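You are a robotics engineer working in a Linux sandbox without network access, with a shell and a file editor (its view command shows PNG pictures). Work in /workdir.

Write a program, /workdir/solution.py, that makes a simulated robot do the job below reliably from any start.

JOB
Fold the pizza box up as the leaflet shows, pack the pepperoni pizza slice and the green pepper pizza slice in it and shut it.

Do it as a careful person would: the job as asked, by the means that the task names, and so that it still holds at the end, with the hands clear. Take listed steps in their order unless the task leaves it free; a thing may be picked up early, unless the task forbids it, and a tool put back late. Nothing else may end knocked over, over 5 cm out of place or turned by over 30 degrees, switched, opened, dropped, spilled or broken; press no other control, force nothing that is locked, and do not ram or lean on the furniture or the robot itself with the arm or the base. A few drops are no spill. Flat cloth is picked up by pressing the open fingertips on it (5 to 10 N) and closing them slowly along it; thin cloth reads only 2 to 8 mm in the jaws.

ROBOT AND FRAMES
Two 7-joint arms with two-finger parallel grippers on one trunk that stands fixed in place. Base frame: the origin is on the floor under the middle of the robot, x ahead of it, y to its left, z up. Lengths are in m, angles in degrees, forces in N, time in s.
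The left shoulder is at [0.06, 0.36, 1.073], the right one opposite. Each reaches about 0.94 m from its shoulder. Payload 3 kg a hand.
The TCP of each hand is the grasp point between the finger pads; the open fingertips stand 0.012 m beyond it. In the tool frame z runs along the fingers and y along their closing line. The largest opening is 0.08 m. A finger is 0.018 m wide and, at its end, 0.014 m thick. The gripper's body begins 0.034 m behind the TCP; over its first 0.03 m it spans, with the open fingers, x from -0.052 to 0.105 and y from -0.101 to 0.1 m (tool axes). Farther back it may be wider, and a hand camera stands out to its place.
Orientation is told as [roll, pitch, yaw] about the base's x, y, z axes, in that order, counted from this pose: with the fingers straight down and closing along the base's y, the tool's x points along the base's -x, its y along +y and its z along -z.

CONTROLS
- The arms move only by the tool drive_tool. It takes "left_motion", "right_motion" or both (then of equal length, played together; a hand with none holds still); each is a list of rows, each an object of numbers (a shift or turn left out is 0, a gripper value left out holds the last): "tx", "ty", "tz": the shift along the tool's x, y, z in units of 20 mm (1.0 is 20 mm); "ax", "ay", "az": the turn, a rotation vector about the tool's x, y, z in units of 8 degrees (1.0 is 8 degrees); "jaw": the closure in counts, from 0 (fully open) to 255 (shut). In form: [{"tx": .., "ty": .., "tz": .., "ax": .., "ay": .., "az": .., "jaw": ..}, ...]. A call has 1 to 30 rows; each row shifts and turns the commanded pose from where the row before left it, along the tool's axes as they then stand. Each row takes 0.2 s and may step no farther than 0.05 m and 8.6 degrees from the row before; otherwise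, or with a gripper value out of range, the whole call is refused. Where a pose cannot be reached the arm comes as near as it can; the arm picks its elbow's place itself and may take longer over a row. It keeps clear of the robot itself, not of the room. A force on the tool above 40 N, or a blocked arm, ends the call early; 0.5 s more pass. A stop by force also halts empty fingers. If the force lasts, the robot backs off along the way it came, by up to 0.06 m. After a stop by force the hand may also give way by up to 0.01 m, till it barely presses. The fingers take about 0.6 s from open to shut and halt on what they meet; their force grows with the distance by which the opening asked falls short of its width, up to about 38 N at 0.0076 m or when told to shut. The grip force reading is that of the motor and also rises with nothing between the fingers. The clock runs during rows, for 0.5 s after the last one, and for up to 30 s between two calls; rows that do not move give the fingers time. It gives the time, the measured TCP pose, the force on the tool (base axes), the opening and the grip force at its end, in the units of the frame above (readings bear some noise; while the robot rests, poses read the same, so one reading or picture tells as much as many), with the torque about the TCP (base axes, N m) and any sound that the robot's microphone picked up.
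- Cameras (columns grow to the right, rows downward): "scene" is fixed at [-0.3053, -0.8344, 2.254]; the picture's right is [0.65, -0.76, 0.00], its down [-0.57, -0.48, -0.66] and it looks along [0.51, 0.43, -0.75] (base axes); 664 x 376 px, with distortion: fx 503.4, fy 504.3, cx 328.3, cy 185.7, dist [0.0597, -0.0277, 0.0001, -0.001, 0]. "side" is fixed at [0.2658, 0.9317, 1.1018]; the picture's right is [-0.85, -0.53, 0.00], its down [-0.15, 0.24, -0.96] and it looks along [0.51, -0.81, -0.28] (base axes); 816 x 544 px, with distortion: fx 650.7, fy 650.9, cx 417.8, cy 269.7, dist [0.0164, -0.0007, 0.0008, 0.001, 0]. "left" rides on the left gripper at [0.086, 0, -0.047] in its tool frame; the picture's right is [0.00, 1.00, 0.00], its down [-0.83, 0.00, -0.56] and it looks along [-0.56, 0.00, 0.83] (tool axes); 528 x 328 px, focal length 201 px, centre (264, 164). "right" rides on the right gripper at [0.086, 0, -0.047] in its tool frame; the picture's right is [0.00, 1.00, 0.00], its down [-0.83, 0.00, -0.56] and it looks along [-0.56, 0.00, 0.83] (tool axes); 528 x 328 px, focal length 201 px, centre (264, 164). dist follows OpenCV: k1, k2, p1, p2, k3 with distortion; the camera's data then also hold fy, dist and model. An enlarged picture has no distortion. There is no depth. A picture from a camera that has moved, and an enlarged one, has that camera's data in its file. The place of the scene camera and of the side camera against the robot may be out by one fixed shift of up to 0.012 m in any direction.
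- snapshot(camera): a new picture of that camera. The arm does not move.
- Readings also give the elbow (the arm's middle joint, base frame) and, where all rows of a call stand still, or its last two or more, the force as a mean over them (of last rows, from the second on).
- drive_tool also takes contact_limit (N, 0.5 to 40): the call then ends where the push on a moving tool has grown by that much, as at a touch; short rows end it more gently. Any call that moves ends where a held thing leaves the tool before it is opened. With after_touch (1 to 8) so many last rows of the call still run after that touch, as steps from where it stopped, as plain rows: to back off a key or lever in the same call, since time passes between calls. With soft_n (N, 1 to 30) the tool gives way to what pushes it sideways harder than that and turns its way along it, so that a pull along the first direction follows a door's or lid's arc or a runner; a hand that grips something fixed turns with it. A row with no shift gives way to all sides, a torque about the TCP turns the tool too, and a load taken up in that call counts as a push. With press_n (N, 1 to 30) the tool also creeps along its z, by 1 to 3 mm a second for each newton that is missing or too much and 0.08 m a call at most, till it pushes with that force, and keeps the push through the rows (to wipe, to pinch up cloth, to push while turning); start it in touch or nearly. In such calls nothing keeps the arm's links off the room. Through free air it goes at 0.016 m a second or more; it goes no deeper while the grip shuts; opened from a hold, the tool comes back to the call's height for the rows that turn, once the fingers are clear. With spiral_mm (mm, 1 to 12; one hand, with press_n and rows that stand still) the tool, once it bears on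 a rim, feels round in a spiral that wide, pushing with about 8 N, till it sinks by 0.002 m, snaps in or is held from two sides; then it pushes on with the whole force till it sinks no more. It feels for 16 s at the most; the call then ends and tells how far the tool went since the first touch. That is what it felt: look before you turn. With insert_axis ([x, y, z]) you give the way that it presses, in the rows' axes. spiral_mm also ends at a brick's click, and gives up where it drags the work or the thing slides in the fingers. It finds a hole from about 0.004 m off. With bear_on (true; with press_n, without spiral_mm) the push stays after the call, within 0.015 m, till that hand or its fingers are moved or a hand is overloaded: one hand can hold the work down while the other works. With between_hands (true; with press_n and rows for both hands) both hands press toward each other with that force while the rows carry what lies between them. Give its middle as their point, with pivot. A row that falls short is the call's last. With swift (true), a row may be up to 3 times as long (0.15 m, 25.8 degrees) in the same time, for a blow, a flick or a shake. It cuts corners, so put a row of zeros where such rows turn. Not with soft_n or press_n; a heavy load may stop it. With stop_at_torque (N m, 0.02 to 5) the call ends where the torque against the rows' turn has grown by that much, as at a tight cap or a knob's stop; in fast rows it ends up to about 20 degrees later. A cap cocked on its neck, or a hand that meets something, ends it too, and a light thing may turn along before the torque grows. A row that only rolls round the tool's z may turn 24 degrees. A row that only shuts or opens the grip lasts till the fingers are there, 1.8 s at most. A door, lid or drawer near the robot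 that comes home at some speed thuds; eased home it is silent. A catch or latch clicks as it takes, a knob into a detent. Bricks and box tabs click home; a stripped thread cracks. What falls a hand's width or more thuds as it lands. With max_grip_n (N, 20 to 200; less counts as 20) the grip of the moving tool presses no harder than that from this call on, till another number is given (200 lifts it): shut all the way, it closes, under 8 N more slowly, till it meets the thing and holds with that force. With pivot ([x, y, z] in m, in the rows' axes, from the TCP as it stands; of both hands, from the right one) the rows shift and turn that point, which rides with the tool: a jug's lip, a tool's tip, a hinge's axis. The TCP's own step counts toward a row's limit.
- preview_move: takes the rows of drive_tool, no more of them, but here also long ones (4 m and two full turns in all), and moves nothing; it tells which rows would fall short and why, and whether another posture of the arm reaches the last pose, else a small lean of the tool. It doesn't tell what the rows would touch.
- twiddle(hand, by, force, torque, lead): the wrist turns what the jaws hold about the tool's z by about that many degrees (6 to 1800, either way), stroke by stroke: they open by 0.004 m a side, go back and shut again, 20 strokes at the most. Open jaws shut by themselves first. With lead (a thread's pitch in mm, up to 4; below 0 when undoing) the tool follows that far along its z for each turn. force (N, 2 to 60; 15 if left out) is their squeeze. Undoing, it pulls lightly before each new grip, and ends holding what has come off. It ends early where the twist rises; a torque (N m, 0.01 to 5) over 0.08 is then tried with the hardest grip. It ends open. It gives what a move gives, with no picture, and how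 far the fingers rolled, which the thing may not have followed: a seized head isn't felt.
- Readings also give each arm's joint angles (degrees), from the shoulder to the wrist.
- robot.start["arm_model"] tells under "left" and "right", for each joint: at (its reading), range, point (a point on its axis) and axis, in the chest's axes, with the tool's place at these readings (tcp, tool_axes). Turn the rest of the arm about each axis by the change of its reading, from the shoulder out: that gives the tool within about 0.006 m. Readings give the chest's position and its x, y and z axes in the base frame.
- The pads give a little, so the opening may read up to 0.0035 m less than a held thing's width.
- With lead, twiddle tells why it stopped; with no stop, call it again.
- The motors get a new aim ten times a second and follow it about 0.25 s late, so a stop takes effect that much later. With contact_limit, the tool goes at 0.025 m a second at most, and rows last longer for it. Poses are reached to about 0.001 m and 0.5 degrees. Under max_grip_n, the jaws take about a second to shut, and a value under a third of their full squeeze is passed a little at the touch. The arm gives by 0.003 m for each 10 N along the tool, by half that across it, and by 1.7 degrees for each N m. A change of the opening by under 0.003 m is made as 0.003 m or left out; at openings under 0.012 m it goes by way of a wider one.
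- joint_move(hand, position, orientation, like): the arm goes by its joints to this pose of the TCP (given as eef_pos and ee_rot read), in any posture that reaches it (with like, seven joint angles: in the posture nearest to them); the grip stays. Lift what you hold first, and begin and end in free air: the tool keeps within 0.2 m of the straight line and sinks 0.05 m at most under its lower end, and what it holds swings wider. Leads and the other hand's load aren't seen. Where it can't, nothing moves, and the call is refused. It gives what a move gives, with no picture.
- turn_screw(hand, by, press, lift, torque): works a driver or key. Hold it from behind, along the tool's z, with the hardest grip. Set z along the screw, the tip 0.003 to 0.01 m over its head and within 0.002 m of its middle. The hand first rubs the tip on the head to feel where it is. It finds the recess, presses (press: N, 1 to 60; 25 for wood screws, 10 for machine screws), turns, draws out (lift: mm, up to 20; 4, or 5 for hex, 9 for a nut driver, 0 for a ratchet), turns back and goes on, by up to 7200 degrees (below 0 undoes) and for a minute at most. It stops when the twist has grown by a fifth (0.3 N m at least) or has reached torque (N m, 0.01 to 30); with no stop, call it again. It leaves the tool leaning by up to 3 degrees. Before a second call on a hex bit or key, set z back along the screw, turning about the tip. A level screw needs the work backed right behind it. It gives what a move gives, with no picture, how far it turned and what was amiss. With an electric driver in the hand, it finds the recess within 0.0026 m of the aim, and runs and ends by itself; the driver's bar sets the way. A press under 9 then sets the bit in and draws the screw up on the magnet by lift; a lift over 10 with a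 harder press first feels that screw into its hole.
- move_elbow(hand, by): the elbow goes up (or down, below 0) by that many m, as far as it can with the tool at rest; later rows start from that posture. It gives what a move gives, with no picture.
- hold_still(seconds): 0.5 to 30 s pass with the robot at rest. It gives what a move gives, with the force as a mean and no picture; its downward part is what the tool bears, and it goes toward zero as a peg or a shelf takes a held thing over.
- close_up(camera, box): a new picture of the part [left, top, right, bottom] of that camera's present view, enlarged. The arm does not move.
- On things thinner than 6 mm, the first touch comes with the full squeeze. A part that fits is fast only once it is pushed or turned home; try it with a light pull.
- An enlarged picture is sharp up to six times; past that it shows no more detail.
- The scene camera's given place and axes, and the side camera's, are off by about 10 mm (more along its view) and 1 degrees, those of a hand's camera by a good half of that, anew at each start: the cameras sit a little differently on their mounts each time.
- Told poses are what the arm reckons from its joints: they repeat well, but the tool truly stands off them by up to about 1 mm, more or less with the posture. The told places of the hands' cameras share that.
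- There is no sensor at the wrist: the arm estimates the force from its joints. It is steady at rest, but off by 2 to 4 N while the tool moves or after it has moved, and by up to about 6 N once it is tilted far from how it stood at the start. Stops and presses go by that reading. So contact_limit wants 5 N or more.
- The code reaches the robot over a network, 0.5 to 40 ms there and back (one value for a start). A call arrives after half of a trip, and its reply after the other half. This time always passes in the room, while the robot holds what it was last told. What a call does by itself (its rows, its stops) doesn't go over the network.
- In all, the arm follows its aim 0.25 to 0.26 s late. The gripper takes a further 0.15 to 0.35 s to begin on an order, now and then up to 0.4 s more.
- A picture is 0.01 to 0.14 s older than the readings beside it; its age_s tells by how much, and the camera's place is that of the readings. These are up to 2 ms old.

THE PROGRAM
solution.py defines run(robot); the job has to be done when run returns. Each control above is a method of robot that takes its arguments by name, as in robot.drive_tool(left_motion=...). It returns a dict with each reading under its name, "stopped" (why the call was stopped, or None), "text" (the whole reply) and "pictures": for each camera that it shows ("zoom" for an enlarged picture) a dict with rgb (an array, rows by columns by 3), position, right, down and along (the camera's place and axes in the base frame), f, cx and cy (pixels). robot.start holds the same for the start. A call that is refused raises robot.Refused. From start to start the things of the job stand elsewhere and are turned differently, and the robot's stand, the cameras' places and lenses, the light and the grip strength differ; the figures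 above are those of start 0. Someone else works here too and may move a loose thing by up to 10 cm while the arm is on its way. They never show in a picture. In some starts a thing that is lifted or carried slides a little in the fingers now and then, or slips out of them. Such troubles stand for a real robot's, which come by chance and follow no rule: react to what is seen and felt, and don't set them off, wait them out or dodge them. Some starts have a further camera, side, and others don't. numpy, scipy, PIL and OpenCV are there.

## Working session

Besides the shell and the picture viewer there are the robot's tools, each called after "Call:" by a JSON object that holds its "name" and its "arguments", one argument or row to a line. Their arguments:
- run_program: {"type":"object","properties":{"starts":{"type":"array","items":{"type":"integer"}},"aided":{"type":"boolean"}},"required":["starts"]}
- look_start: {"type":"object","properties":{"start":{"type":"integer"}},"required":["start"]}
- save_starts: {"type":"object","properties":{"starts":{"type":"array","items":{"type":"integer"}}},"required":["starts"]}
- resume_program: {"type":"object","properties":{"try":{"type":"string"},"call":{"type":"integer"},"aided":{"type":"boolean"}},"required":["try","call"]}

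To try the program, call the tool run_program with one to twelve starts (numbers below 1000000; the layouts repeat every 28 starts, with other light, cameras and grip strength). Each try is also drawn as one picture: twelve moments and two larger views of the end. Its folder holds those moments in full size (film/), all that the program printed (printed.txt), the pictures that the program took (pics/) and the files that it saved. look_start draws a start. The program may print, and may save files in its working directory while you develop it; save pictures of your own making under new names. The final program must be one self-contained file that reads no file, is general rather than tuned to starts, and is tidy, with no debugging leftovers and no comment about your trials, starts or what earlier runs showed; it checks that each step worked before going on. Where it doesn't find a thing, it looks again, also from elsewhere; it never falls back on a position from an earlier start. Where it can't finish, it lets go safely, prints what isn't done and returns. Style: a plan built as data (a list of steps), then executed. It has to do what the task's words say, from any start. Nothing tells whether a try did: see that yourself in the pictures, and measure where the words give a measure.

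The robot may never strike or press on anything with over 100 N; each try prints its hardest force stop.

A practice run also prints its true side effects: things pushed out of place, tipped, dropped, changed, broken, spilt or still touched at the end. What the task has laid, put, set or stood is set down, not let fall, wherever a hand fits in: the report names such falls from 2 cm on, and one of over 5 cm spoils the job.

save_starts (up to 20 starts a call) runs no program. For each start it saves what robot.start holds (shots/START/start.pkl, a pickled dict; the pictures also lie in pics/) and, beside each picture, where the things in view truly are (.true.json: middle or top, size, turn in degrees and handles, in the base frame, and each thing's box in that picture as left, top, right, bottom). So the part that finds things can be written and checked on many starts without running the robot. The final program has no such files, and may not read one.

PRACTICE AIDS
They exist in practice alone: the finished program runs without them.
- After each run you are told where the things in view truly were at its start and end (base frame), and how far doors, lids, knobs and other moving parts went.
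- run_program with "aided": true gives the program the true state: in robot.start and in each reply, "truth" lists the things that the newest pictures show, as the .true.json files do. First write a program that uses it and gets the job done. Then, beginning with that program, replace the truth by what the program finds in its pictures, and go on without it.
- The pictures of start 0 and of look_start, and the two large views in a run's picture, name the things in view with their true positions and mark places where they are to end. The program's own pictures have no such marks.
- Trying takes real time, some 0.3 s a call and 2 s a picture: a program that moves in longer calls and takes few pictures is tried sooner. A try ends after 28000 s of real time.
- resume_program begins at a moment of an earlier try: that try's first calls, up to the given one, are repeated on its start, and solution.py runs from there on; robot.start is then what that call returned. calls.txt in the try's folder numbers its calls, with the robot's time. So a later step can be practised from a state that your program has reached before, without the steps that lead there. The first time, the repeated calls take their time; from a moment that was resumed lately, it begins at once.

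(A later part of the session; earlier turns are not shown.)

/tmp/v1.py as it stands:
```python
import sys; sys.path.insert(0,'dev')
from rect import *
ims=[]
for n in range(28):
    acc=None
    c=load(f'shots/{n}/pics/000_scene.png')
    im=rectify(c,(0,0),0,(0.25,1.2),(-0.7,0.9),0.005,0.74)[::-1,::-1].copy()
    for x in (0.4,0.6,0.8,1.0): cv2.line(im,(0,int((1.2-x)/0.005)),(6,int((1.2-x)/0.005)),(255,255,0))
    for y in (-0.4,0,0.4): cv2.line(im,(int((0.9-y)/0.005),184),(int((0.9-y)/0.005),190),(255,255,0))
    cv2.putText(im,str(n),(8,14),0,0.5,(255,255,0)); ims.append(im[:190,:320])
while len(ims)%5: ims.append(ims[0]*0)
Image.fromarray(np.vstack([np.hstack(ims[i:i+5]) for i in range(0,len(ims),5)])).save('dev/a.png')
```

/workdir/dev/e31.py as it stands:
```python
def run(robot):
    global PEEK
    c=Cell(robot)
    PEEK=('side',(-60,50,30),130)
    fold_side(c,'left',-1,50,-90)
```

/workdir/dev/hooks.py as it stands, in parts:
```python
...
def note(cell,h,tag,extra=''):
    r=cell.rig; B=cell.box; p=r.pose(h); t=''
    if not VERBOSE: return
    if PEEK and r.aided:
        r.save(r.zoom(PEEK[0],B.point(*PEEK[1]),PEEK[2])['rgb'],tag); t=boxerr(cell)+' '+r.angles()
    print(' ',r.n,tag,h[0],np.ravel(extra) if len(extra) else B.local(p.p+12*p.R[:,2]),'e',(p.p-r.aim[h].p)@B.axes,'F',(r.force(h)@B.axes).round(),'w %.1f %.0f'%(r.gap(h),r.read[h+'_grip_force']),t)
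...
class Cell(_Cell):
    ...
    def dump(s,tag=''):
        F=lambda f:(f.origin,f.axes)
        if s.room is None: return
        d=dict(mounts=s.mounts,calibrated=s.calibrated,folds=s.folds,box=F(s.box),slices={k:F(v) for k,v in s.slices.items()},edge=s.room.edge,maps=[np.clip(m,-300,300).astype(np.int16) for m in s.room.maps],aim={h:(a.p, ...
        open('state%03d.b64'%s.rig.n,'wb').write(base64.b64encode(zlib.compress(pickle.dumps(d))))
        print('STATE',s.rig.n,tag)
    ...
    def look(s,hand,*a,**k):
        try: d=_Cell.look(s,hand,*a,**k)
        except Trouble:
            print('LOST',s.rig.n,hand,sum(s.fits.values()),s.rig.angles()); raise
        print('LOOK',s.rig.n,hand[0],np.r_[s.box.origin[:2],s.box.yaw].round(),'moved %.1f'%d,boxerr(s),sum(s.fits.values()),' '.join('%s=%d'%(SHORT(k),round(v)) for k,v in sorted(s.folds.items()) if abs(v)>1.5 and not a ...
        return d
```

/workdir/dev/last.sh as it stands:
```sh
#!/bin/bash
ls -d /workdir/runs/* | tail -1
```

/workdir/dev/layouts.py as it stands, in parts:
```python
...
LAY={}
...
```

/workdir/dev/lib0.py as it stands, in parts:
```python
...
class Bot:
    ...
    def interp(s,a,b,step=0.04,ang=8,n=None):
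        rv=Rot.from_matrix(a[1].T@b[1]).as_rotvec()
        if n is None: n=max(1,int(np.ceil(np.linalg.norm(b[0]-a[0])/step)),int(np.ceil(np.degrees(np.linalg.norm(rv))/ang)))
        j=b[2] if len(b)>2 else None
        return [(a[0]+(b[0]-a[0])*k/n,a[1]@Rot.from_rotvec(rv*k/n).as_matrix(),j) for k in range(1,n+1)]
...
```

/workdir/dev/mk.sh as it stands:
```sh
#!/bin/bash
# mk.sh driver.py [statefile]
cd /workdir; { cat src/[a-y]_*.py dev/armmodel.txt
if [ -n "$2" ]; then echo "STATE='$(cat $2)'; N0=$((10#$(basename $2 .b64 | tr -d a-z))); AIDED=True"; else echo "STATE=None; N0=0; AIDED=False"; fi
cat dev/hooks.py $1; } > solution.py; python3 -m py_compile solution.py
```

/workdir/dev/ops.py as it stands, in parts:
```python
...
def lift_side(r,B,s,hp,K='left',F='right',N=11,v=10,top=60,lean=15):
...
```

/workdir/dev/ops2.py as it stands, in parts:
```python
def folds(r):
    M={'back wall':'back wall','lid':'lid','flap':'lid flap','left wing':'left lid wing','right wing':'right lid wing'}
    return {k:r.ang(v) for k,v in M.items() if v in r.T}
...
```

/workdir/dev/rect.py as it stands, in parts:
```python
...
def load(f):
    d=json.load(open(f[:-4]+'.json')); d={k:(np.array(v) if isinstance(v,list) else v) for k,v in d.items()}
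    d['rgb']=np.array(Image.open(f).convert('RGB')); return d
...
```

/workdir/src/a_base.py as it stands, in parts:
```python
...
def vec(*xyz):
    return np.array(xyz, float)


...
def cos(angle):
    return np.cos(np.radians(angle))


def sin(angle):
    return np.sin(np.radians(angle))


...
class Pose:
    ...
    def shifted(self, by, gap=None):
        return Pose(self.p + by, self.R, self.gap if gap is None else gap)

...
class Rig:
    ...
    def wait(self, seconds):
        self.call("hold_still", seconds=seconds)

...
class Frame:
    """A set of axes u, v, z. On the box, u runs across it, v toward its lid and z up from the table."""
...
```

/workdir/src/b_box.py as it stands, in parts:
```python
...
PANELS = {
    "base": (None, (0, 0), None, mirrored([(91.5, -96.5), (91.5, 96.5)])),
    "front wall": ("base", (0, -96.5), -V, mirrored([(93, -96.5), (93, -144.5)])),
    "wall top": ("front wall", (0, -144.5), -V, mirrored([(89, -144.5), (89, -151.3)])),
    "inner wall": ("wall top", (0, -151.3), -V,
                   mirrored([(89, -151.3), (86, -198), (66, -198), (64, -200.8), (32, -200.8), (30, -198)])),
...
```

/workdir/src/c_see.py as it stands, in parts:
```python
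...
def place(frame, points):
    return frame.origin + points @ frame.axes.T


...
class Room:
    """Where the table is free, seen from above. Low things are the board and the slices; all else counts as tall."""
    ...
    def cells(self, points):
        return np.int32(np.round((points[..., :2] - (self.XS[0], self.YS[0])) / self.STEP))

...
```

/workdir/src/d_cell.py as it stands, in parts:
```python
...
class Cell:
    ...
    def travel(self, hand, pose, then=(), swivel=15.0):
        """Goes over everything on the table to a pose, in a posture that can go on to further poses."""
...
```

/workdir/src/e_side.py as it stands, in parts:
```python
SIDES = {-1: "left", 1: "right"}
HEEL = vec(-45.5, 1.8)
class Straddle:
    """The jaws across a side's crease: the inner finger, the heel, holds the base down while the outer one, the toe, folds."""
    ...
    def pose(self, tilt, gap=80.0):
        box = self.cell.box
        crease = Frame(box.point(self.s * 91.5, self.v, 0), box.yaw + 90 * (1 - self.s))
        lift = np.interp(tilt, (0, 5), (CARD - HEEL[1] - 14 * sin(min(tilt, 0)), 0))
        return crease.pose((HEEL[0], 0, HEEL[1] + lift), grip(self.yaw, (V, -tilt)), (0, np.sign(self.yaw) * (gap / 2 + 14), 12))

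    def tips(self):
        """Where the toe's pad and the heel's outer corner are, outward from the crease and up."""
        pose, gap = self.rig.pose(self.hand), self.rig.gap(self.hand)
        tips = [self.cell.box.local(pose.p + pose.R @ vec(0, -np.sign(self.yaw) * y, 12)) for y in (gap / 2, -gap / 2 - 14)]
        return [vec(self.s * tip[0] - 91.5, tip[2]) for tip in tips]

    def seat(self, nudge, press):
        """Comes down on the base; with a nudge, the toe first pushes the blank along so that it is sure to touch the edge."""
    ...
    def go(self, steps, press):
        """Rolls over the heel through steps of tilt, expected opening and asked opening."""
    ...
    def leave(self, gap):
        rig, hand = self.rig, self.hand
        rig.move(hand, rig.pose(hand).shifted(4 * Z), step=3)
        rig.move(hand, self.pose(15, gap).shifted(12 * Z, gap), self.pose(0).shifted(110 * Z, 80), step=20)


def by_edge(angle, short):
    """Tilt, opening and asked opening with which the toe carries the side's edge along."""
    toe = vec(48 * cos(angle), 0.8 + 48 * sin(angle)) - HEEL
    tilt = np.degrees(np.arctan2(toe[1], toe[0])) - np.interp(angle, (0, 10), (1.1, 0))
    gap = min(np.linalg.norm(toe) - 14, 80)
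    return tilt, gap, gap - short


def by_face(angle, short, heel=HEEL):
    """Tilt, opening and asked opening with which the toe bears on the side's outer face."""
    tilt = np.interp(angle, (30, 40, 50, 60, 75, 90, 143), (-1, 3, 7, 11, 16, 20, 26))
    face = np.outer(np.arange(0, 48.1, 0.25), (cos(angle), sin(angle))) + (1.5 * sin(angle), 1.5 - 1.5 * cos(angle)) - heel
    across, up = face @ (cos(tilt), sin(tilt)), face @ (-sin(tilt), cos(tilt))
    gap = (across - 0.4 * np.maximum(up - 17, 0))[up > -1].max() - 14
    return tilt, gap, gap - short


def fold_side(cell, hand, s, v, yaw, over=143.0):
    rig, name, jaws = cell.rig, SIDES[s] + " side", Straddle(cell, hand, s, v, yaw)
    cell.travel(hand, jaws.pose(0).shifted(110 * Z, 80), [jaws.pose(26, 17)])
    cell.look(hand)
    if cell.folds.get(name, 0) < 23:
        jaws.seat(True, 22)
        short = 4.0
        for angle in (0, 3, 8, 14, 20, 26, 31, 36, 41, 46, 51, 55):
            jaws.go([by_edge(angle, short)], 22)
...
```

Call:
{"name": "resume_program", "arguments": {
  "try": "runs/064_start1",
  "call": 19,
  "aided": true
}}

```text
start 1: the program crashed; ended at 135 s after 67 calls; force stops 0; side effects: pizza box left side is still touched; picture: runs/066_start1/film.png
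truly, at the start (base frame, m): pizza box middle [0.642, 0.087, 0.741], turned -3.0 degrees; pepperoni pizza slice middle [0.618, -0.292, 0.761], turned -115.0 degrees; pizza box inside top [0.642, 0.088, 0.743], turned -3.0 degrees; green pepper pizza slice middle [0.759, -0.367, 0.761], turned -120.0 degrees; pizza box left back ear middle [0.532, 0.212, 0.741], turned to 0.0 degrees (shut 90.0, open 0.0); pizza box back wall middle [0.648, 0.207, 0.741], turned to -0.0 degrees (shut 90.0, open 0.0); pizza box left side middle [0.526, 0.092, 0.741], turned to 0.0 degrees (shut 90.0, open 0.0); pizza box left lid wing middle [0.548, 0.331, 0.741], turned to 0.0 degrees (shut 90.0, open 0.0); pizza box lid middle [0.653, 0.323, 0.741], turned to 0.0 degrees (shut 90.0, open 0.0); pizza box right back ear middle [0.763, 0.201, 0.741], turned to 0.0 degrees (shut 90.0, open 0.0); pizza box right side middle [0.757, 0.081, 0.741], turned to 0.0 degrees (shut 90.0, open 0.0); pizza box left front ear middle [0.521, -0.03, 0.741], turned to -0.0 degrees (shut 90.0, open 0.0); serving board middle [0.688, -0.329, 0.746], turned -118.0 degrees; pizza box front wall middle [0.636, -0.034, 0.741], turned to -0.0 degrees (shut 90.0, open 0.0); pizza box wall top middle [0.635, -0.061, 0.741], turned to -0.0 degrees (shut 90.0, open 0.0); pizza box right lid wing middle [0.759, 0.321, 0.741], turned to 0.0 degrees (shut 90.0, open 0.0)
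truly, at the end (base frame, m): pizza box middle [0.701, 0.085, 0.741], turned -2.0 degrees; pepperoni pizza slice middle [0.618, -0.292, 0.761], turned -115.0 degrees; pizza box inside top [0.701, 0.086, 0.743], turned -2.0 degrees; green pepper pizza slice middle [0.759, -0.367, 0.761], turned -120.0 degrees; pizza box left side middle [0.593, 0.089, 0.759], turned to 47.2 degrees (shut 90.0, open 0.0); pizza box left back ear middle [0.598, 0.209, 0.759], turned to 0.0 degrees (shut 90.0, open 0.0); pizza box back wall middle [0.706, 0.205, 0.742], turned to 0.2 degrees (shut 90.0, open 0.0); pizza box left front ear middle [0.588, -0.033, 0.759], turned to -0.0 degrees (shut 90.0, open 0.0); pizza box left lid wing middle [0.605, 0.328, 0.742], turned to 0.0 degrees (shut 90.0, open 0.0); pizza box front wall middle [0.696, -0.036, 0.742], turned to 0.4 degrees (shut 90.0, open 0.0); pizza box lid middle [0.71, 0.321, 0.742], turned to -0.2 degrees (shut 90.0, open 0.0); pizza box wall top middle [0.695, -0.063, 0.742], turned to -0.0 degrees (shut 90.0, open 0.0); pizza box right side middle [0.817, 0.08, 0.742], turned to 0.3 degrees (shut 90.0, open 0.0); pizza box right back ear middle [0.821, 0.2, 0.742], turned to 0.2 degrees (shut 90.0, open 0.0); pizza box inner wall middle [0.694, -0.09, 0.742], turned to -0.0 degrees (shut 90.0, open 0.0); pizza box right front ear middle [0.812, -0.042, 0.742], turned to 0.3 degrees (shut 90.0, open 0.0)
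truly, parts that move: pizza box left back ear turns from 90 (shut) to 0 (open) degrees: 0 at the start, 0 to 0.1 on the way, 0 at the end; pizza box back wall turns from 90 (shut) to 0 (open) degrees: -0 at the start, -0 to 0.3 on the way, 0.2 at the end; pizza box left side turns from 90 (shut) to 0 (open) degrees: 0 at the start, 0 to 47.2 on the way, 47.2 at the end; pizza box left lid wing turns from 90 (shut) to 0 (open) degrees: 0 at the start, 0 to 0 on the way, 0 at the end; pizza box lid turns from 90 (shut) to 0 (open) degrees: 0 at the start, -0.2 to 0 on the way, -0.2 at the end; pizza box right back ear turns from 90 (shut) to 0 (open) degrees: 0 at the start, 0 to 0.2 on the way, 0.2 at the end; pizza box right side turns from 90 (shut) to 0 (open) degrees: 0 at the start, 0 to 0.3 on the way, 0.3 at the end; pizza box left front ear turns from 90 (shut) to 0 (open) degrees: -0 at the start, -0 to -0 on the way, -0 at the end
Traceback (most recent call last):
  File "solution.py", line 952, in run
    fold_side(c,'left',-1,50,-90)
    ~~~~~~~~~^^^^^^^^^^^^^^^^^^^^
  File "solution.py", line 798, in fold_side
    cell.look(hand, {name: 10.0})
    ~~~~~~~~~^^^^^^^^^^^^^^^^^^^^
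  File "solution.py", line 943, in look
    try: d=_Cell.look(s,hand,*a,**k)
           ~~~~~~~~~~^^^^^^^^^^^^^^^
  File "solution.py", line 692, in look
    raise Trouble("the box is not where it was")
<run_path>.Trouble: the box is not where it was
```

```bash
cd /workdir; d=$(dev/last.sh); echo $d; cat $d/log.txt
```

```text
/workdir/runs/066_start1
LOOK 21 l [642.  86.  -3.] moved 1.8 err [-0.4 -0.6  0.1] [123   0]  | 
  30 pressed l [ 48.    0.1 -46.    2.9] e [ 3.5 -1.4 11.5] F [ 2. -1. 22.] w 80.0 0 err [-0.6 -0.7 -0.1] 
  32 -2 80 76 l [ 48.1  -0.1 -43.5   2.6] e [ 2.  -1.4 11.2] F [-0. -1. 23.] w 77.6 3 err [-0.6 -0.7 -0.1] 
  34 0 79 74 l [ 47.7  -0.1 -43.4   2.3] e [ 1.7 -1.4  9.5] F [-4.  0. 21.] w 77.2 8 err [-0.6 -0.7 -0.1] 
  36 3 79 73 l [ 47.4   3.8 -43.8   1.9] e [ 1.8 -1.3  9.7] F [-4. -0. 20.] w 77.2 7 err [-0.6 -0.7 -0.1] Lside=5
  38 7 79 71 l [ 46.7   8.  -43.9   1.5] e [ 1.8 -1.6 10. ] F [-6. -0. 20.] w 76.8 12 err [-0.6 -0.7 -0.1] Lside=10
  40 10 78 71 l [ 45.9  12.  -43.8   1. ] e [ 1.6 -1.5  9.9] F [-9. -2. 21.] w 76.4 11 err [-0.6 -0.7 -0.1] Lside=15
  42 13 77 70 l [ 44.2  16.7 -44.1   0.5] e [ 1.8 -1.5 10. ] F [-6. -1. 21.] w 75.7 13 err [-1.  -0.8 -0.2] Lside=21
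  44 15 76 69 l [ 42.9  20.  -43.7   0.3] e [ 1.3 -1.4  9.9] F [-7. -1. 22.] w 74.9 11 err [-1.2 -0.8 -0.1] Lside=25
  46 18 75 68 l [ 40.5  24.3 -43.5   0.6] e [ 1.4 -1.5 10.7] F [-8. -1. 23.] w 73.3 11 err [-1.4 -0.6 -0.1] Lside=30
  48 20 73 66 l [ 37.6  27.7 -42.8   0.3] e [ 1.1 -1.6 10.3] F [-9.  1. 24.] w 71.0 9 err [-1.6 -0.6 -0.1] Lside=35
  50 23 72 64 l [ 33.8  30.7 -42.3   0.4] e [ 1.1 -1.4  9.7] F [-9. -0. 25.] w 67.9 6 err [-3.6 -0.7 -0.1] Lside=39
  52 26 70 62 l [ 30.2  34.3 -42.5   1. ] e [ 1.1 -1.5  9.4] F [-8.  0. 25.] w 65.9 9 err [-3.6 -0.7 -0.1] Lside=45
  54 28 68 60 l [ 24.2  33.8 -41.7   0.9] e [ 2.  -1.2  7. ] F [-2. -2. 16.] w 59.7 0 err [-3.4 -0.7 -0.1] Lside=19
  57 12 80 80 l [ 45.3  17.6 -47.2   1.1] e [ 2.9 -1.3  6.9] F [ 1. -2. 13.] w 80.0 0 err [-8.4 -0.5 -0.2] Lside=19
LOOK 60 l [653.  85.  -3.] moved 8.4 err [ 0.5 -0.7 -0. ] [119   0] Lside=19 | Lside=19
STATE 60 
  67 pressed l [ 48.1  -0.2 -45.4   2.6] e [ 2.5 -1.   9.5] F [ 3. -0. 21.] w 79.6 0 err [ 0.7 -0.9  0.1] Lside=19
  69 -1 73 71 l [ 44.8  -0.  -44.1   2.6] e [-0.3 -0.8  8.3] F [-8.  1. 19.] w 74.9 9 err [-0.5 -0.8 -0. ] Lside=19
  71 5 66 63 l [ 35.6   6.1 -44.9   1.8] e [ 0.7 -1.1  8.1] F [-5. -1. 18.] w 66.7 7 err [-8.6 -0.7 -0. ] Lside=28
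  73 12 59 56 l [ 29.   13.6 -44.7   0.9] e [-0.2 -1.3  7.9] F [-8. -2. 19.] w 60.8 9 err [-12.2  -0.9  -0.2] Lside=38
  75 16 51 49 l [ 17.7  17.3 -44.8   0.9] e [ 1.4 -1.4  8.1] F [-6. -3. 20.] w 50.7 5 err [-24.4  -1.1  -0.5] Lside=38
  77 19 44 42 l [ 10.1  17.9 -43.3   0.6] e [ 0.4 -0.7  7.6] F [-7. -1. 20.] w 42.1 2 err [-32.4  -1.4  -0.5] Lside=38
  79 21 37 34 l [  3.9  19.9 -44.2   2.6] e [ 0.1 -1.   9.6] F [-8.  1. 22.] w 37.1 6 err [-37.6  -1.5  -0.5] Lside=41
  81 23 29 27 l [ -1.1  20.7 -48.4   2.4] e [ 0.6 -1.4  9.5] F [-11.   0.  26.] w 36.7 20 err [-41.6  -1.5  -0.5] Lside=43
  83 25 22 20 l [ -6.7  22.7 -52.3   2.5] e [ 0.7 -0.8  8.8] F [-8. -0. 23.] w 35.9 19 err [-46.4  -1.1  -0.7] Lside=46
  85 26 19 16 l [ -9.   23.6 -54.3   2.6] e [ 0.6 -0.8  8.6] F [-9.  0. 23.] w 35.9 19 err [-48.   -1.1  -0.3] Lside=47
LOST 86 left [8 6] Lside=47
```

```bash
cd /workdir; python3 - <<'EOF'
s=open('src/e_side.py').read()
i=s.index('def by_edge'); j=s.index('def by_face'); k=s.index('def fold_side')
s=s[:i]+'''def by_edge(angle, start, short):
    """Tilt, opening and asked opening with which the toe carries the side's edge along from the angle at which it met it."""
    edge, up = vec(48 * cos(angle), 0.8 + 48 * sin(angle)) - HEEL, np.clip(48 * sin(start) - 1, 0, 16)
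    tilt = np.degrees(np.arctan2(edge[1], edge[0]) - np.arcsin(up / np.linalg.norm(edge))) - np.interp(angle - start, (0, 10), (1.1, 0))
    gap = min(np.sqrt(edge @ edge - up * up) - 14, 80)
    return tilt, gap, gap - short


'''+s[j:k]+'''def lift_side(cell, jaws, name):
    """Carries a flat or low side up by its edge, so that the toe can get under it afterwards."""
    rig, start = cell.rig, cell.folds.get(name, 0.0)
    top, short = (38 if start < 6 else start + 42), 4.0
    jaws.seat(start < 6, 24)
    for angle in [start, start + 3, *np.linspace(start + 8, top, 7)]:
        jaws.go([by_edge(angle, start, short)], 24)
        firm = 11 - 0.25 * angle if start >= 6 else 11 - 0.1 * angle
        short = np.clip(short + np.clip((firm - rig.read[jaws.hand + "_grip_force"]) / 4.5, -1.5, 1.8), 2, 8)
    rig.wait(7)
    jaws.go([by_edge(top - 8, start, 0), by_edge(top - 16, start, -4)], 12)
    jaws.leave(80)
    return 0.5 * top


def close_side(cell, jaws, name, over=143.0):
    """Closes the jaws on a raised side till it is well past upright, and holds it there so that it springs back to upright."""
    rig = cell.rig
    jaws.seat(False, 22)
    angles = np.arange(min(cell.folds[name], 70), over + 0.1, 0.5)
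    gaps = np.array([by_face(angle, 0)[1] for angle in angles])
    steps = [by_face(np.interp(-gap, -gaps, angles), 1.5) for gap in np.linspace(76, gaps[-1], 17)]
    for k in range(0, len(steps), 2):
        jaws.go(steps[k:k + 2], 22)
    cell.folds[name] = over
    try: cell.look(jaws.hand, {name: 10.0})
    except Trouble: pass
    rig.wait(8)
    note(cell, jaws.hand, "held", jaws.tips())
    jaws.go([(tilt, gap, gap) for tilt, gap, _ in steps[-2:-9:-1]], 14)
    jaws.leave(66)
    return 0.59 * over


def fold_side(cell, hand, s, v, yaw):
    name, jaws = SIDES[s] + " side", Straddle(cell, hand, s, v, yaw)
    cell.travel(hand, jaws.pose(0).shifted(110 * Z, 80), [jaws.pose(26, 17)])
    cell.look(hand)
    for _ in range(4):
        if cell.folds.get(name, 0.0) > 78:
            return
        cell.folds[name] = (lift_side if cell.folds.get(name, 0.0) < 25 else close_side)(cell, jaws, name)
        cell.look(hand, {name: 15.0})
        cell.dump()
'''
open('src/e_side.py','w').write(s)
EOF
dev/mk.sh dev/e31.py runs/064_start1/state019.b64
```

```text
(no output)
```

Call:
{"name": "resume_program", "arguments": {
  "try": "runs/064_start1",
  "call": 19,
  "aided": true
}}

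```text
start 1: the program ran to its end; ended at 212 s after 130 calls; force stops 0; side effects: none; picture: runs/067_start1/film.png
truly, at the start (base frame, m): pizza box middle [0.642, 0.087, 0.741], turned -3.0 degrees; pepperoni pizza slice middle [0.618, -0.292, 0.761], turned -115.0 degrees; pizza box inside top [0.642, 0.088, 0.743], turned -3.0 degrees; green pepper pizza slice middle [0.759, -0.367, 0.761], turned -120.0 degrees; pizza box left back ear middle [0.532, 0.212, 0.741], turned to 0.0 degrees (shut 90.0, open 0.0); pizza box back wall middle [0.648, 0.207, 0.741], turned to -0.0 degrees (shut 90.0, open 0.0); pizza box left side middle [0.526, 0.092, 0.741], turned to 0.0 degrees (shut 90.0, open 0.0); pizza box left lid wing middle [0.548, 0.331, 0.741], turned to 0.0 degrees (shut 90.0, open 0.0); pizza box lid middle [0.653, 0.323, 0.741], turned to 0.0 degrees (shut 90.0, open 0.0); pizza box right back ear middle [0.763, 0.201, 0.741], turned to 0.0 degrees (shut 90.0, open 0.0); pizza box right side middle [0.757, 0.081, 0.741], turned to 0.0 degrees (shut 90.0, open 0.0); pizza box left front ear middle [0.521, -0.03, 0.741], turned to -0.0 degrees (shut 90.0, open 0.0); serving board middle [0.688, -0.329, 0.746], turned -118.0 degrees; pizza box front wall middle [0.636, -0.034, 0.741], turned to -0.0 degrees (shut 90.0, open 0.0); pizza box wall top middle [0.635, -0.061, 0.741], turned to -0.0 degrees (shut 90.0, open 0.0); pizza box right lid wing middle [0.759, 0.321, 0.741], turned to 0.0 degrees (shut 90.0, open 0.0)
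truly, at the end (base frame, m): pizza box middle [0.653, 0.086, 0.742], turned -3.0 degrees; pepperoni pizza slice middle [0.618, -0.292, 0.761], turned -115.0 degrees; pizza box inside top [0.653, 0.088, 0.743], turned -3.0 degrees; green pepper pizza slice middle [0.759, -0.367, 0.761], turned -120.0 degrees; pizza box left side middle [0.558, 0.092, 0.765], turned to 81.0 degrees (shut 90.0, open 0.0); pizza box left back ear middle [0.564, 0.212, 0.765], turned to -0.9 degrees (shut 90.0, open 0.0); pizza box back wall middle [0.66, 0.207, 0.742], turned to -0.0 degrees (shut 90.0, open 0.0); pizza box left front ear middle [0.55, -0.031, 0.765], turned to -0.9 degrees (shut 90.0, open 0.0); pizza box left lid wing middle [0.561, 0.331, 0.742], turned to 0.0 degrees (shut 90.0, open 0.0); pizza box front wall middle [0.646, -0.035, 0.742], turned to 0.3 degrees (shut 90.0, open 0.0); pizza box lid middle [0.667, 0.322, 0.741], turned to 0.0 degrees (shut 90.0, open 0.0); pizza box wall top middle [0.644, -0.062, 0.742], turned to -0.0 degrees (shut 90.0, open 0.0); pizza box right side middle [0.768, 0.079, 0.742], turned to 0.3 degrees (shut 90.0, open 0.0); pizza box right back ear middle [0.775, 0.199, 0.742], turned to 0.3 degrees (shut 90.0, open 0.0); pizza box inner wall middle [0.643, -0.089, 0.742], turned to -0.0 degrees (shut 90.0, open 0.0); pizza box right front ear middle [0.761, -0.043, 0.742], turned to 0.3 degrees (shut 90.0, open 0.0)
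truly, parts that move: pizza box left back ear turns from 90 (shut) to 0 (open) degrees: 0 at the start, -4.3 to 0.1 on the way, -0.9 at the end; pizza box back wall turns from 90 (shut) to 0 (open) degrees: -0 at the start, -0 to 0.2 on the way, -0 at the end; pizza box left side turns from 90 (shut) to 0 (open) degrees: 0 at the start, 0 to 136.6 on the way, 81 at the end; pizza box left lid wing turns from 90 (shut) to 0 (open) degrees: 0 at the start, 0 to 0 on the way, 0 at the end; pizza box lid turns from 90 (shut) to 0 (open) degrees: 0 at the start, -0.2 to 0 on the way, 0 at the end; pizza box right back ear turns from 90 (shut) to 0 (open) degrees: 0 at the start, 0 to 0.3 on the way, 0.3 at the end; pizza box right side turns from 90 (shut) to 0 (open) degrees: 0 at the start, 0 to 0.3 on the way, 0.3 at the end; pizza box left front ear turns from 90 (shut) to 0 (open) degrees: -0 at the start, -4.3 to -0 on the way, -0.9 at the end
```

```bash
cd /workdir; d=$(dev/last.sh); echo $d; cat $d/log.txt
```

```text
/workdir/runs/067_start1
LOOK 21 l [642.  86.  -3.] moved 1.6 err [-0.3 -0.3  0.1] [124   0]  | 
  30 pressed l [ 48.    0.1 -46.    2.9] e [ 4.  -1.8 12.7] F [ 2. -1. 24.] w 80.0 0 err [-0.5 -0.7 -0.2] 
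  32 -2 80 76 l [ 47.8   0.1 -44.2   2.9] e [ 3.  -1.4 12.6] F [-0. -1. 25.] w 78.0 5 err [-0.5 -0.7 -0.2] 
  34 0 79 74 l [ 47.9   0.3 -44.1   2.7] e [ 2.5 -1.4 11. ] F [-3. -0. 21.] w 78.0 8 err [-0.5 -0.7 -0.2] 
  36 3 79 73 l [ 47.7   3.  -43.9   2. ] e [ 2.5 -1.8 11.3] F [-4. -3. 22.] w 77.6 8 err [-0.5 -0.7 -0.2] Lside=4
  38 6 79 72 l [ 46.9   6.7 -44.2   1.6] e [ 2.8 -2.  11.7] F [-4. -1. 23.] w 77.2 10 err [-0.5 -0.7 -0.2] Lside=8
  40 9 78 72 l [ 46.3  10.2 -44.1   1.2] e [ 2.6 -1.9 11.7] F [-5. -1. 23.] w 76.8 9 err [-0.5 -0.7 -0.2] Lside=12
  42 11 77 71 l [ 45.3  13.6 -44.2   0.7] e [ 2.5 -1.8 11.6] F [-5. -1. 24.] w 76.4 12 err [-0.5 -0.5 -0.1] Lside=16
  44 14 76 71 l [ 44.4  17.3 -44.    0.3] e [ 2.1 -1.8 11.6] F [-7.  1. 24.] w 76.0 10 err [-0.7 -0.5 -0.1] Lside=21
  46 16 75 70 l [ 42.6  21.1 -44.2   0.1] e [ 2.1 -1.8 11.7] F [-8. -1. 24.] w 75.3 9 err [-1.3 -0.5 -0.1] Lside=26
  48 19 74 69 l [ 40.1  24.7 -44.4  -0.1] e [ 2.3 -2.  11.8] F [-8. -0. 26.] w 74.1 11 err [-1.3 -0.5 -0.1] Lside=31
  51 11 78 82 l [ 45.4  14.8 -45.9   0.8] e [ 2.8 -1.8 10.3] F [-2. -1. 20.] w 78.4 0 err [-3.3 -0.6 -0.1] Lside=14
LOOK 54 l [647.  87.  -3.] moved 2.6 err [-1.1 -0.1 -0.1] [120   0] Lside=13 | Lside=14
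STATE 54 
  61 pressed l [ 48.   -0.  -46.    2.6] e [ 3.9 -1.1 12.9] F [ 1. -1. 27.] w 80.0 0 err [-1.1  0.1  0.1] Lside=14
  63 -1 78 74 l [ 47.    0.  -44.2   2.6] e [ 2.1 -0.9 11.3] F [-2. -1. 23.] w 77.2 6 err [0.5 0.4 0.1] Lside=13
  65 1 78 74 l [ 46.9   0.3 -44.3   2.4] e [ 1.8 -0.9 10.3] F [-4. -0. 21.] w 77.2 6 err [0.3 0.4 0.3] Lside=14
  67 4 77 73 l [ 46.5   4.1 -44.2   1.9] e [ 1.7 -0.8 11.2] F [-5.  1. 23.] w 76.8 9 err [0.1 0.4 0.1] Lside=18
  69 7 76 73 l [ 45.4   8.3 -44.4   1.3] e [ 1.8 -0.9 11.4] F [-6.  0. 23.] w 76.0 8 err [-0.1  0.4  0.1] Lside=24
  71 10 75 72 l [ 44.3  11.9 -44.4   1. ] e [ 1.4 -0.9 11.2] F [-7.  1. 23.] w 75.3 6 err [-0.1  0.4  0.1] Lside=28
  73 13 74 71 l [ 42.8  15.4 -44.4   0.4] e [ 1.2 -0.9 11. ] F [-10.   0.  26.] w 74.5 4 err [-0.1  0.4  0.1] Lside=33
  75 15 72 70 l [ 40.   19.4 -44.7   0.1] e [ 1.2 -0.9 10.5] F [-9.  2. 23.] w 72.9 5 err [-0.1  0.4  0.1] Lside=39
  77 18 70 68 l [ 37.2  23.2 -44.6   0.1] e [ 1.3 -0.9 11. ] F [-9.  0. 25.] w 71.0 7 err [-0.3  0.4  0.1] Lside=45
  79 21 68 66 l [ 33.5  27.4 -44.6   0.5] e [ 1.4 -1.  11.6] F [-6.  0. 24.] w 68.6 6 err [-0.3  0.4  0.1] Lside=52
  82 13 73 77 l [ 42.4  18.2 -47.9   0.5] e [ 1.8 -0.9  8.9] F [-4.  1. 19.] w 78.0 0 err [-3.3  0.8 -0.1] Lside=24
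LOOK 85 l [651.  86.  -3.] moved 3.7 err [ 0.2 -0.5 -0. ] [117   0] Lside=25 | Lside=24
STATE 85 
  92 pressed l [ 47.4  -0.1 -46.2   2.5] e [ 3.6 -1.2 12.7] F [ 2. -1. 26.] w 79.6 0 err [ 0.2 -0.1 -0. ] Lside=24
  94 1 76 72 l [ 42.5   0.5 -42.5   2.4] e [ 1.4 -1.  10.4] F [-4.  0. 20.] w 71.0 0 err [3.2 0.2 0.1] Lside=26
  96 3 75 70 l [ 41.9   2.1 -42.7   2.1] e [ 1.7 -1.2 11.5] F [-5. -1. 23.] w 70.6 0 err [3.2 0.2 0.1] Lside=28
  98 6 74 68 l [ 38.3   5.5 -42.7   1.4] e [ 2.9 -1.2 11.4] F [-3.  0. 25.] w 67.1 0 err [3.2 0.2 0.1] Lside=36
  100 9 73 66 l [ 37.8   9.3 -42.4   1.2] e [ 1.8 -1.  10.6] F [-4. -0. 23.] w 66.7 0 err [3.2 0.2 0.1] Lside=40
  102 11 71 64 l [ 34.1  11.9 -42.7   0.5] e [ 2.7 -0.9 10.2] F [-3.  0. 22.] w 63.6 0 err [3.2 0.2 0.1] Lside=47
  104 14 69 62 l [ 32.7  15.1 -42.7   0.2] e [ 2.3 -1.1 10.8] F [-3. -0. 22.] w 62.8 0 err [3.2 0.2 0.1] Lside=53
  106 17 67 60 l [ 29.   17.7 -42.6   0.1] e [ 2.9 -1.3 11.2] F [-3. -1. 25.] w 59.7 0 err [3.2 0.2 0.1] Lside=60
  108 19 64 59 l [ 27.   20.2 -42.6  -0.2] e [ 2.1 -1.4 10.8] F [-4. -2. 21.] w 58.5 0 err [3.2 0.2 0.1] Lside=65
  110 22 62 57 l [ 24.6  22.6 -42.4  -0.5] e [ 1.8 -1.4 11.6] F [-6. -3. 26.] w 56.9 0 err [3.  0.2 0.3] Lside=70
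  113 14 69 73 l [ 37.4  18.4 -46.5   0.2] e [ 1.3 -1.2 10.8] F [-7. -2. 25.] w 71.8 0 err [-0.4  0.2  0.3] Lside=45
LOOK 116 l [651.  86.  -3.] moved 0.8 err [-0.4  0.1  0.2] [117   0] Lside=41 | Lside=39
STATE 116 
  123 pressed l [ 47.8   0.2 -45.7   2.8] e [ 2.3 -0.1 12.1] F [ 0.  1. 24.] w 79.6 0 err [-0.4 -0.1  0.2] Lside=39
  125 4 67 65 l [ 35.7   4.5 -41.8   1.9] e [-0.9 -0.3 10.1] F [-8. -0. 20.] w 63.6 0 err [2.4 0.3 0.3] Lside=39
  127 5 65 64 l [ 34.6   6.2 -42.4   1.4] e [-0.8 -0.3 10.4] F [-10.  -0.  23.] w 63.2 0 err [2.2 0.3 0.3] Lside=39
  129 12 58 57 l [ 26.9  12.8 -44.1   0.5] e [-0.4 -0.7  9.3] F [-8. -0. 20.] w 58.1 0 err [0.4 0.4 0.5] Lside=54
  131 16 51 49 l [ 17.4  15.3 -43.9   0. ] e [ 0.4 -0.5  9.6] F [-5. -0. 21.] w 49.1 0 err [0.4 0.4 0.5] Lside=71
  133 19 44 42 l [  9.3  16.4 -44.   -0. ] e [ 0.7 -0.8 10. ] F [-5.  0. 20.] w 41.7 0 err [0.4 0.4 0.5] Lside=86
  135 21 37 35 l [  2.3  16.1 -43.7  -0. ] e [ 0.7 -0.8 10.9] F [-7. -0. 25.] w 34.7 0 err [0.4 0.4 0.5] Lside=100
  137 23 29 28 l [ -3.7  15.1 -43.8  -0.1] e [-0.2 -0.7 10. ] F [-7. -1. 24.] w 28.9 1 err [0.4 0.4 0.5] Lside=111
  139 25 22 21 l [-11.3  14.6 -43.8   0.2] e [-0.2 -0.5 10. ] F [-7.  0. 25.] w 21.5 2 err [0.2 0.4 0.5] Lside=134
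  141 26 19 17 l [-13.1  15.  -44.2   0.5] e [-1.1 -0.3 10. ] F [-9. -0. 23.] w 20.3 6 err [0.  0.3 0.5] Lbear=-3 Lfear=-3 Lside=136
LOST 142 left [11  0] Lbear=-3 Lfear=-3 Lside=136
  144 held l [-14.2  15.  -44.9   0.7] e [-0.2 -0.4 10.1] F [-6. -0. 22.] w 19.9 6 err [-0.8  0.5  0.5] Lbear=-4 Lfear=-4 Lside=137
  146 19 44 44 l [  8.   19.  -46.1   1.2] e [0.8 0.  7.1] F [-1. -1. 13.] w 42.9 0 err [-1.8  0.4  0.5] Lside=85
LOOK 149 l [651.  87.  -4.] moved 2.3 err [-2.4  0.4 -0.3] [108   0] Lside=83 | Lside=81
STATE 149 
```

```bash
cd /workdir; cat dev/v7.py; cat dev/layouts.py | head -c 2500; ls -la /tmp/rooms.pkl; cat dev/offl.py; cat dev/v1.py
```

```text
exec(open('/workdir/dev/v1.py').read()); exec(open('/workdir/dev/layouts.py').read())
ims=[]; ROOMS={}
class Fixed(Shot): pass
for n in range(28):
    d=pickle.load(open(f'/workdir/shots/{n}/start.pkl','rb')); S=[Shot(h,d['pictures'][h],1000*np.array(d[h+'_eef_pos'])) for h in HANDS]
    b=LAY[n]['pizza box']; T=Frame((*(1000*np.array(b['centre'][:2])),740),b['yaw']); row=[]; SL=[]
    t=time.time()
    for k in('pepperoni','green pepper'):
        tr=LAY[n][k+' pizza slice']; F=Frame((*(1000*np.array(tr['centre'][:2])),770),tr['yaw']); SL.append(F)
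        f,sc=find_slice(S[1],k,vec(720,-180,768),400); row.append('%s %.2f'%(np.r_[F.local(f.origin)[:2],wrap(f.yaw-F.yaw)].round(),sc))
    t=time.time()-t
    S2=S+[Shot('x',d['pictures'][c],vec(0,0,0)) for c in('scene','side')]
    room=Room(S2,T,SL); ROOMS[n]=(room.edge,room.maps)
    print(n,*row,'%.1f'%t,room.edge,Room(S,T,SL).edge)
    im=np.dstack([np.uint8(room.maps[0]>0)*150,np.uint8(room.maps[1]>0)*100,np.uint8(room.XS[:,None]+0*room.YS<room.edge)*200]).astype(np.uint8)
    for k,(_,_,_,o) in PANELS.items(): cv2.polylines(im,[room.cells(place(T,np.array([(*p,0) for p in o],float)))[:,::-1].copy()],True,(255,255,255),1)
    im=np.ascontiguousarray(im[40:210][::-1,::-1]); cv2.putText(im,str(n),(3,15),0,0.6,(255,255,0),2); ims.append(im)
cv2.imwrite('/workdir/dev/a.png',np.vstack([np.hstack(ims[i:i+4]) for i in range(0,28,4)]))
pickle.dump(ROOMS,open('/tmp/rooms.pkl','wb'))
import json,glob
LAY={}
for n in range(28):
    T={}
    for f in glob.glob(f'/workdir/shots/{n}/pics/*.true.json'):
        d_=json.load(open(f))
        for t in (d_ if isinstance(d_,list) else d_.get('things',d_)): T[t['name']]=t
    LAY[n]=T
-rw-r--r-- 1 agent agent 20431918 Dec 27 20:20 /tmp/rooms.pkl
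import os; os.makedirs('/tmp/o',exist_ok=True); os.chdir('/tmp/o')
exec(open('/workdir/src/a_base.py').read()+open('/workdir/src/b_box.py').read()+open('/workdir/dev/armmodel.txt').read()+open('/workdir/dev/hooks.py').read())
print=_print
d=pickle.load(open('/workdir/shots/1/start.pkl','rb'))
class _R: start=d
rig=Rig(_R)
def clear2(pl,pr,ql=None,qr=None,sw=15):
    rig.read=dict(d); m=[]
    for h,p,q in(('left',pl,ql),('right',pr,qr)):
        if q is None: q,e=rig.arms[h].posture(p,sw); m.append(round(e,1))
        rig.read[h+'_joint angles']=q; rig.read[h+'_grip_width']=(p.gap or 20)/1000
    return clearance(rig),m
def panelpts(B,folds,names=None,d=6):
    out=[]
    for n,(par,c,w,o) in PANELS.items():
        if names and n not in names: continue
        o=np.array(o,float); P=panel(B,n,folds)
        pts=np.vstack([_seg(a,b,int(np.linalg.norm(a-b)/d)+2) for a,b in zip(o,np.roll(o,-1,0))])
        g=np.stack(np.meshgrid(np.arange(o[:,0].min(),o[:,0].max(),12),np.arange(o[:,1].min(),o[:,1].max(),12)),-1).reshape(-1,2)
        g=g[[cv2.pointPolygonTest(o.astype(np.float32),tuple(map(float,p)),False)>0 for p in g]].reshape(-1,2)
        pts=np.vstack([pts,g]); out.append(P.origin+np.c_[pts,np.full(len(pts),1.5)]@P.axes.T)
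    return np.vstack(out)
def bodydist(pts,pose):
    L=(pts-pose.p)@pose.R; out=[]
    for b in HB[1:]+[((24,80),(-8,8),(-78,-62))]:
        b=np.array(b,float); d=np.maximum(b[:,0]-L,L-b[:,1]); out.append((np.linalg.norm(np.maximum(d,0),axis=1)+np.minimum(d.max(1),0)).min())
    return round(min(out)-1.5)
TRAY={'left side':90,'right side':90,'left front ear':90,'right front ear':90,'left back ear':86,'right back ear':86,'front wall':90,'wall top':85,'inner wall':95}
def trace(h,poses,sw=15):
    q=None; Q=[]; M=[]
    for p in reversed(poses):
        q,m=rig.arms[h].posture(p,sw,q); Q.append(q); M.append(m)
    Q=np.array(Q[::-1]); rg=rig.arms[h].range
    return Q,round(max(M),1),round(float(np.minimum(Q-rg[:,0],rg[:,1]-Q).min())),round(float(Q[:,5].min()))
import pickle,time,sys
exec(''.join(open('/workdir/src/'+f).read() for f in('a_base.py','b_box.py','c_see.py')))
np.set_printoptions(precision=2,suppress=True,linewidth=200)
def truebox(T):
    T={t['name'].replace('pizza box ',''):t for t in T}
    M={'pizza box':(0,0),'right side':(91.5,0),'left side':(-91.5,0),'front wall':(0,-96.5),'back wall':(0,96.5)}
    ks=[k for k in M if k in T]
    A=np.array([M[k] for k in ks]);Q=1000*np.array([T[k].get('pivot',T[k]['centre'])[:2] for k in ks]);a=A-A.mean(0);q=Q-Q.mean(0)
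    th=np.degrees(np.arctan2((a[:,0]*q[:,1]-a[:,1]*q[:,0]).sum(),(a*q).sum()))
    return Frame((*(Q.mean(0)-turn(Z,th)[:2,:2]@A.mean(0)),740),th)
def show(B): return np.r_[B.origin[:2],B.yaw]
def draw(shot,box,folds,k=2):
    im=cv2.resize(shot.rgb.astype(np.uint8),None,fx=k,fy=k,interpolation=cv2.INTER_CUBIC)
    for n,(_,_,_,o) in PANELS.items():
        p=shot.project(place(panel(box,n,folds),np.array([(*q,3) for q in o],float)))
        cv2.polylines(im,[np.int32(((np.clip(p,-3000,3000)+0.5)*k-0.5)*16)],True,(255,0,255),1,cv2.LINE_AA,4)
    for n,P,px,nn,w in match_outline(shot,box,folds,3):
        for p in px: cv2.circle(im,tuple(np.int32((p+0.5)*k)),1,(0,255,0),-1)
    return im
```

```bash
cd /workdir; cat > dev/v8.py <<'EOF'
exec(open('/workdir/dev/v1.py').read()); exec(open('/workdir/dev/layouts.py').read())
ROOMS=pickle.load(open('/tmp/rooms.pkl','rb')); ims=[]
for n in range(28):
    b=LAY[n]['pizza box']; T=Frame((*(1000*np.array(b['centre'][:2])),740),b['yaw'])
    room=Room.__new__(Room); room.edge,room.maps=ROOMS[n]
    im=np.dstack([np.uint8(room.maps[0]>0)*150,np.uint8(room.maps[1]>0)*100,np.uint8(room.XS[:,None]+0*room.YS<room.edge)*200]).astype(np.uint8)
    for k,(_,_,_,o) in PANELS.items(): cv2.polylines(im,[room.cells(place(T,np.array([(*p,0) for p in o],float)))[:,::-1].copy()],True,(255,255,255),1)
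    sb=LAY[n]['serving board']; F=Frame((*(1000*np.array(sb['centre'][:2])),740),sb['yaw'])
    cv2.polylines(im,[room.cells(place(F,np.array([(165,50,0),(165,-50,0),(-165,-50,0),(-165,50,0)],float)))[:,::-1].copy()],True,(0,255,255),1)
    for y in(-360,360): cv2.circle(im,tuple(map(int,room.cells(vec(60,y,0))[::-1])),160,(0,255,0),1)
    im=np.ascontiguousarray(im[50:190,50:330][::-1,::-1]); cv2.putText(im,str(n),(3,15),0,0.6,(255,255,0),2); ims.append(im)
cv2.imwrite('/workdir/dev/a.png',np.vstack([np.hstack(ims[i:i+5]+[0*im]*(5-len(ims[i:i+5]))) for i in range(0,28,5)]))
EOF
python3 dev/v8.py
```

```text
Traceback (most recent call last):
  File "/workdir/dev/v8.py", line 8, in <module>
    sb=LAY[n]['serving board']; F=Frame((*(1000*np.array(sb['centre'][:2])),740),sb['yaw'])
       ~~~~~~^^^^^^^^^^^^^^^^^
KeyError: 'serving board'
```

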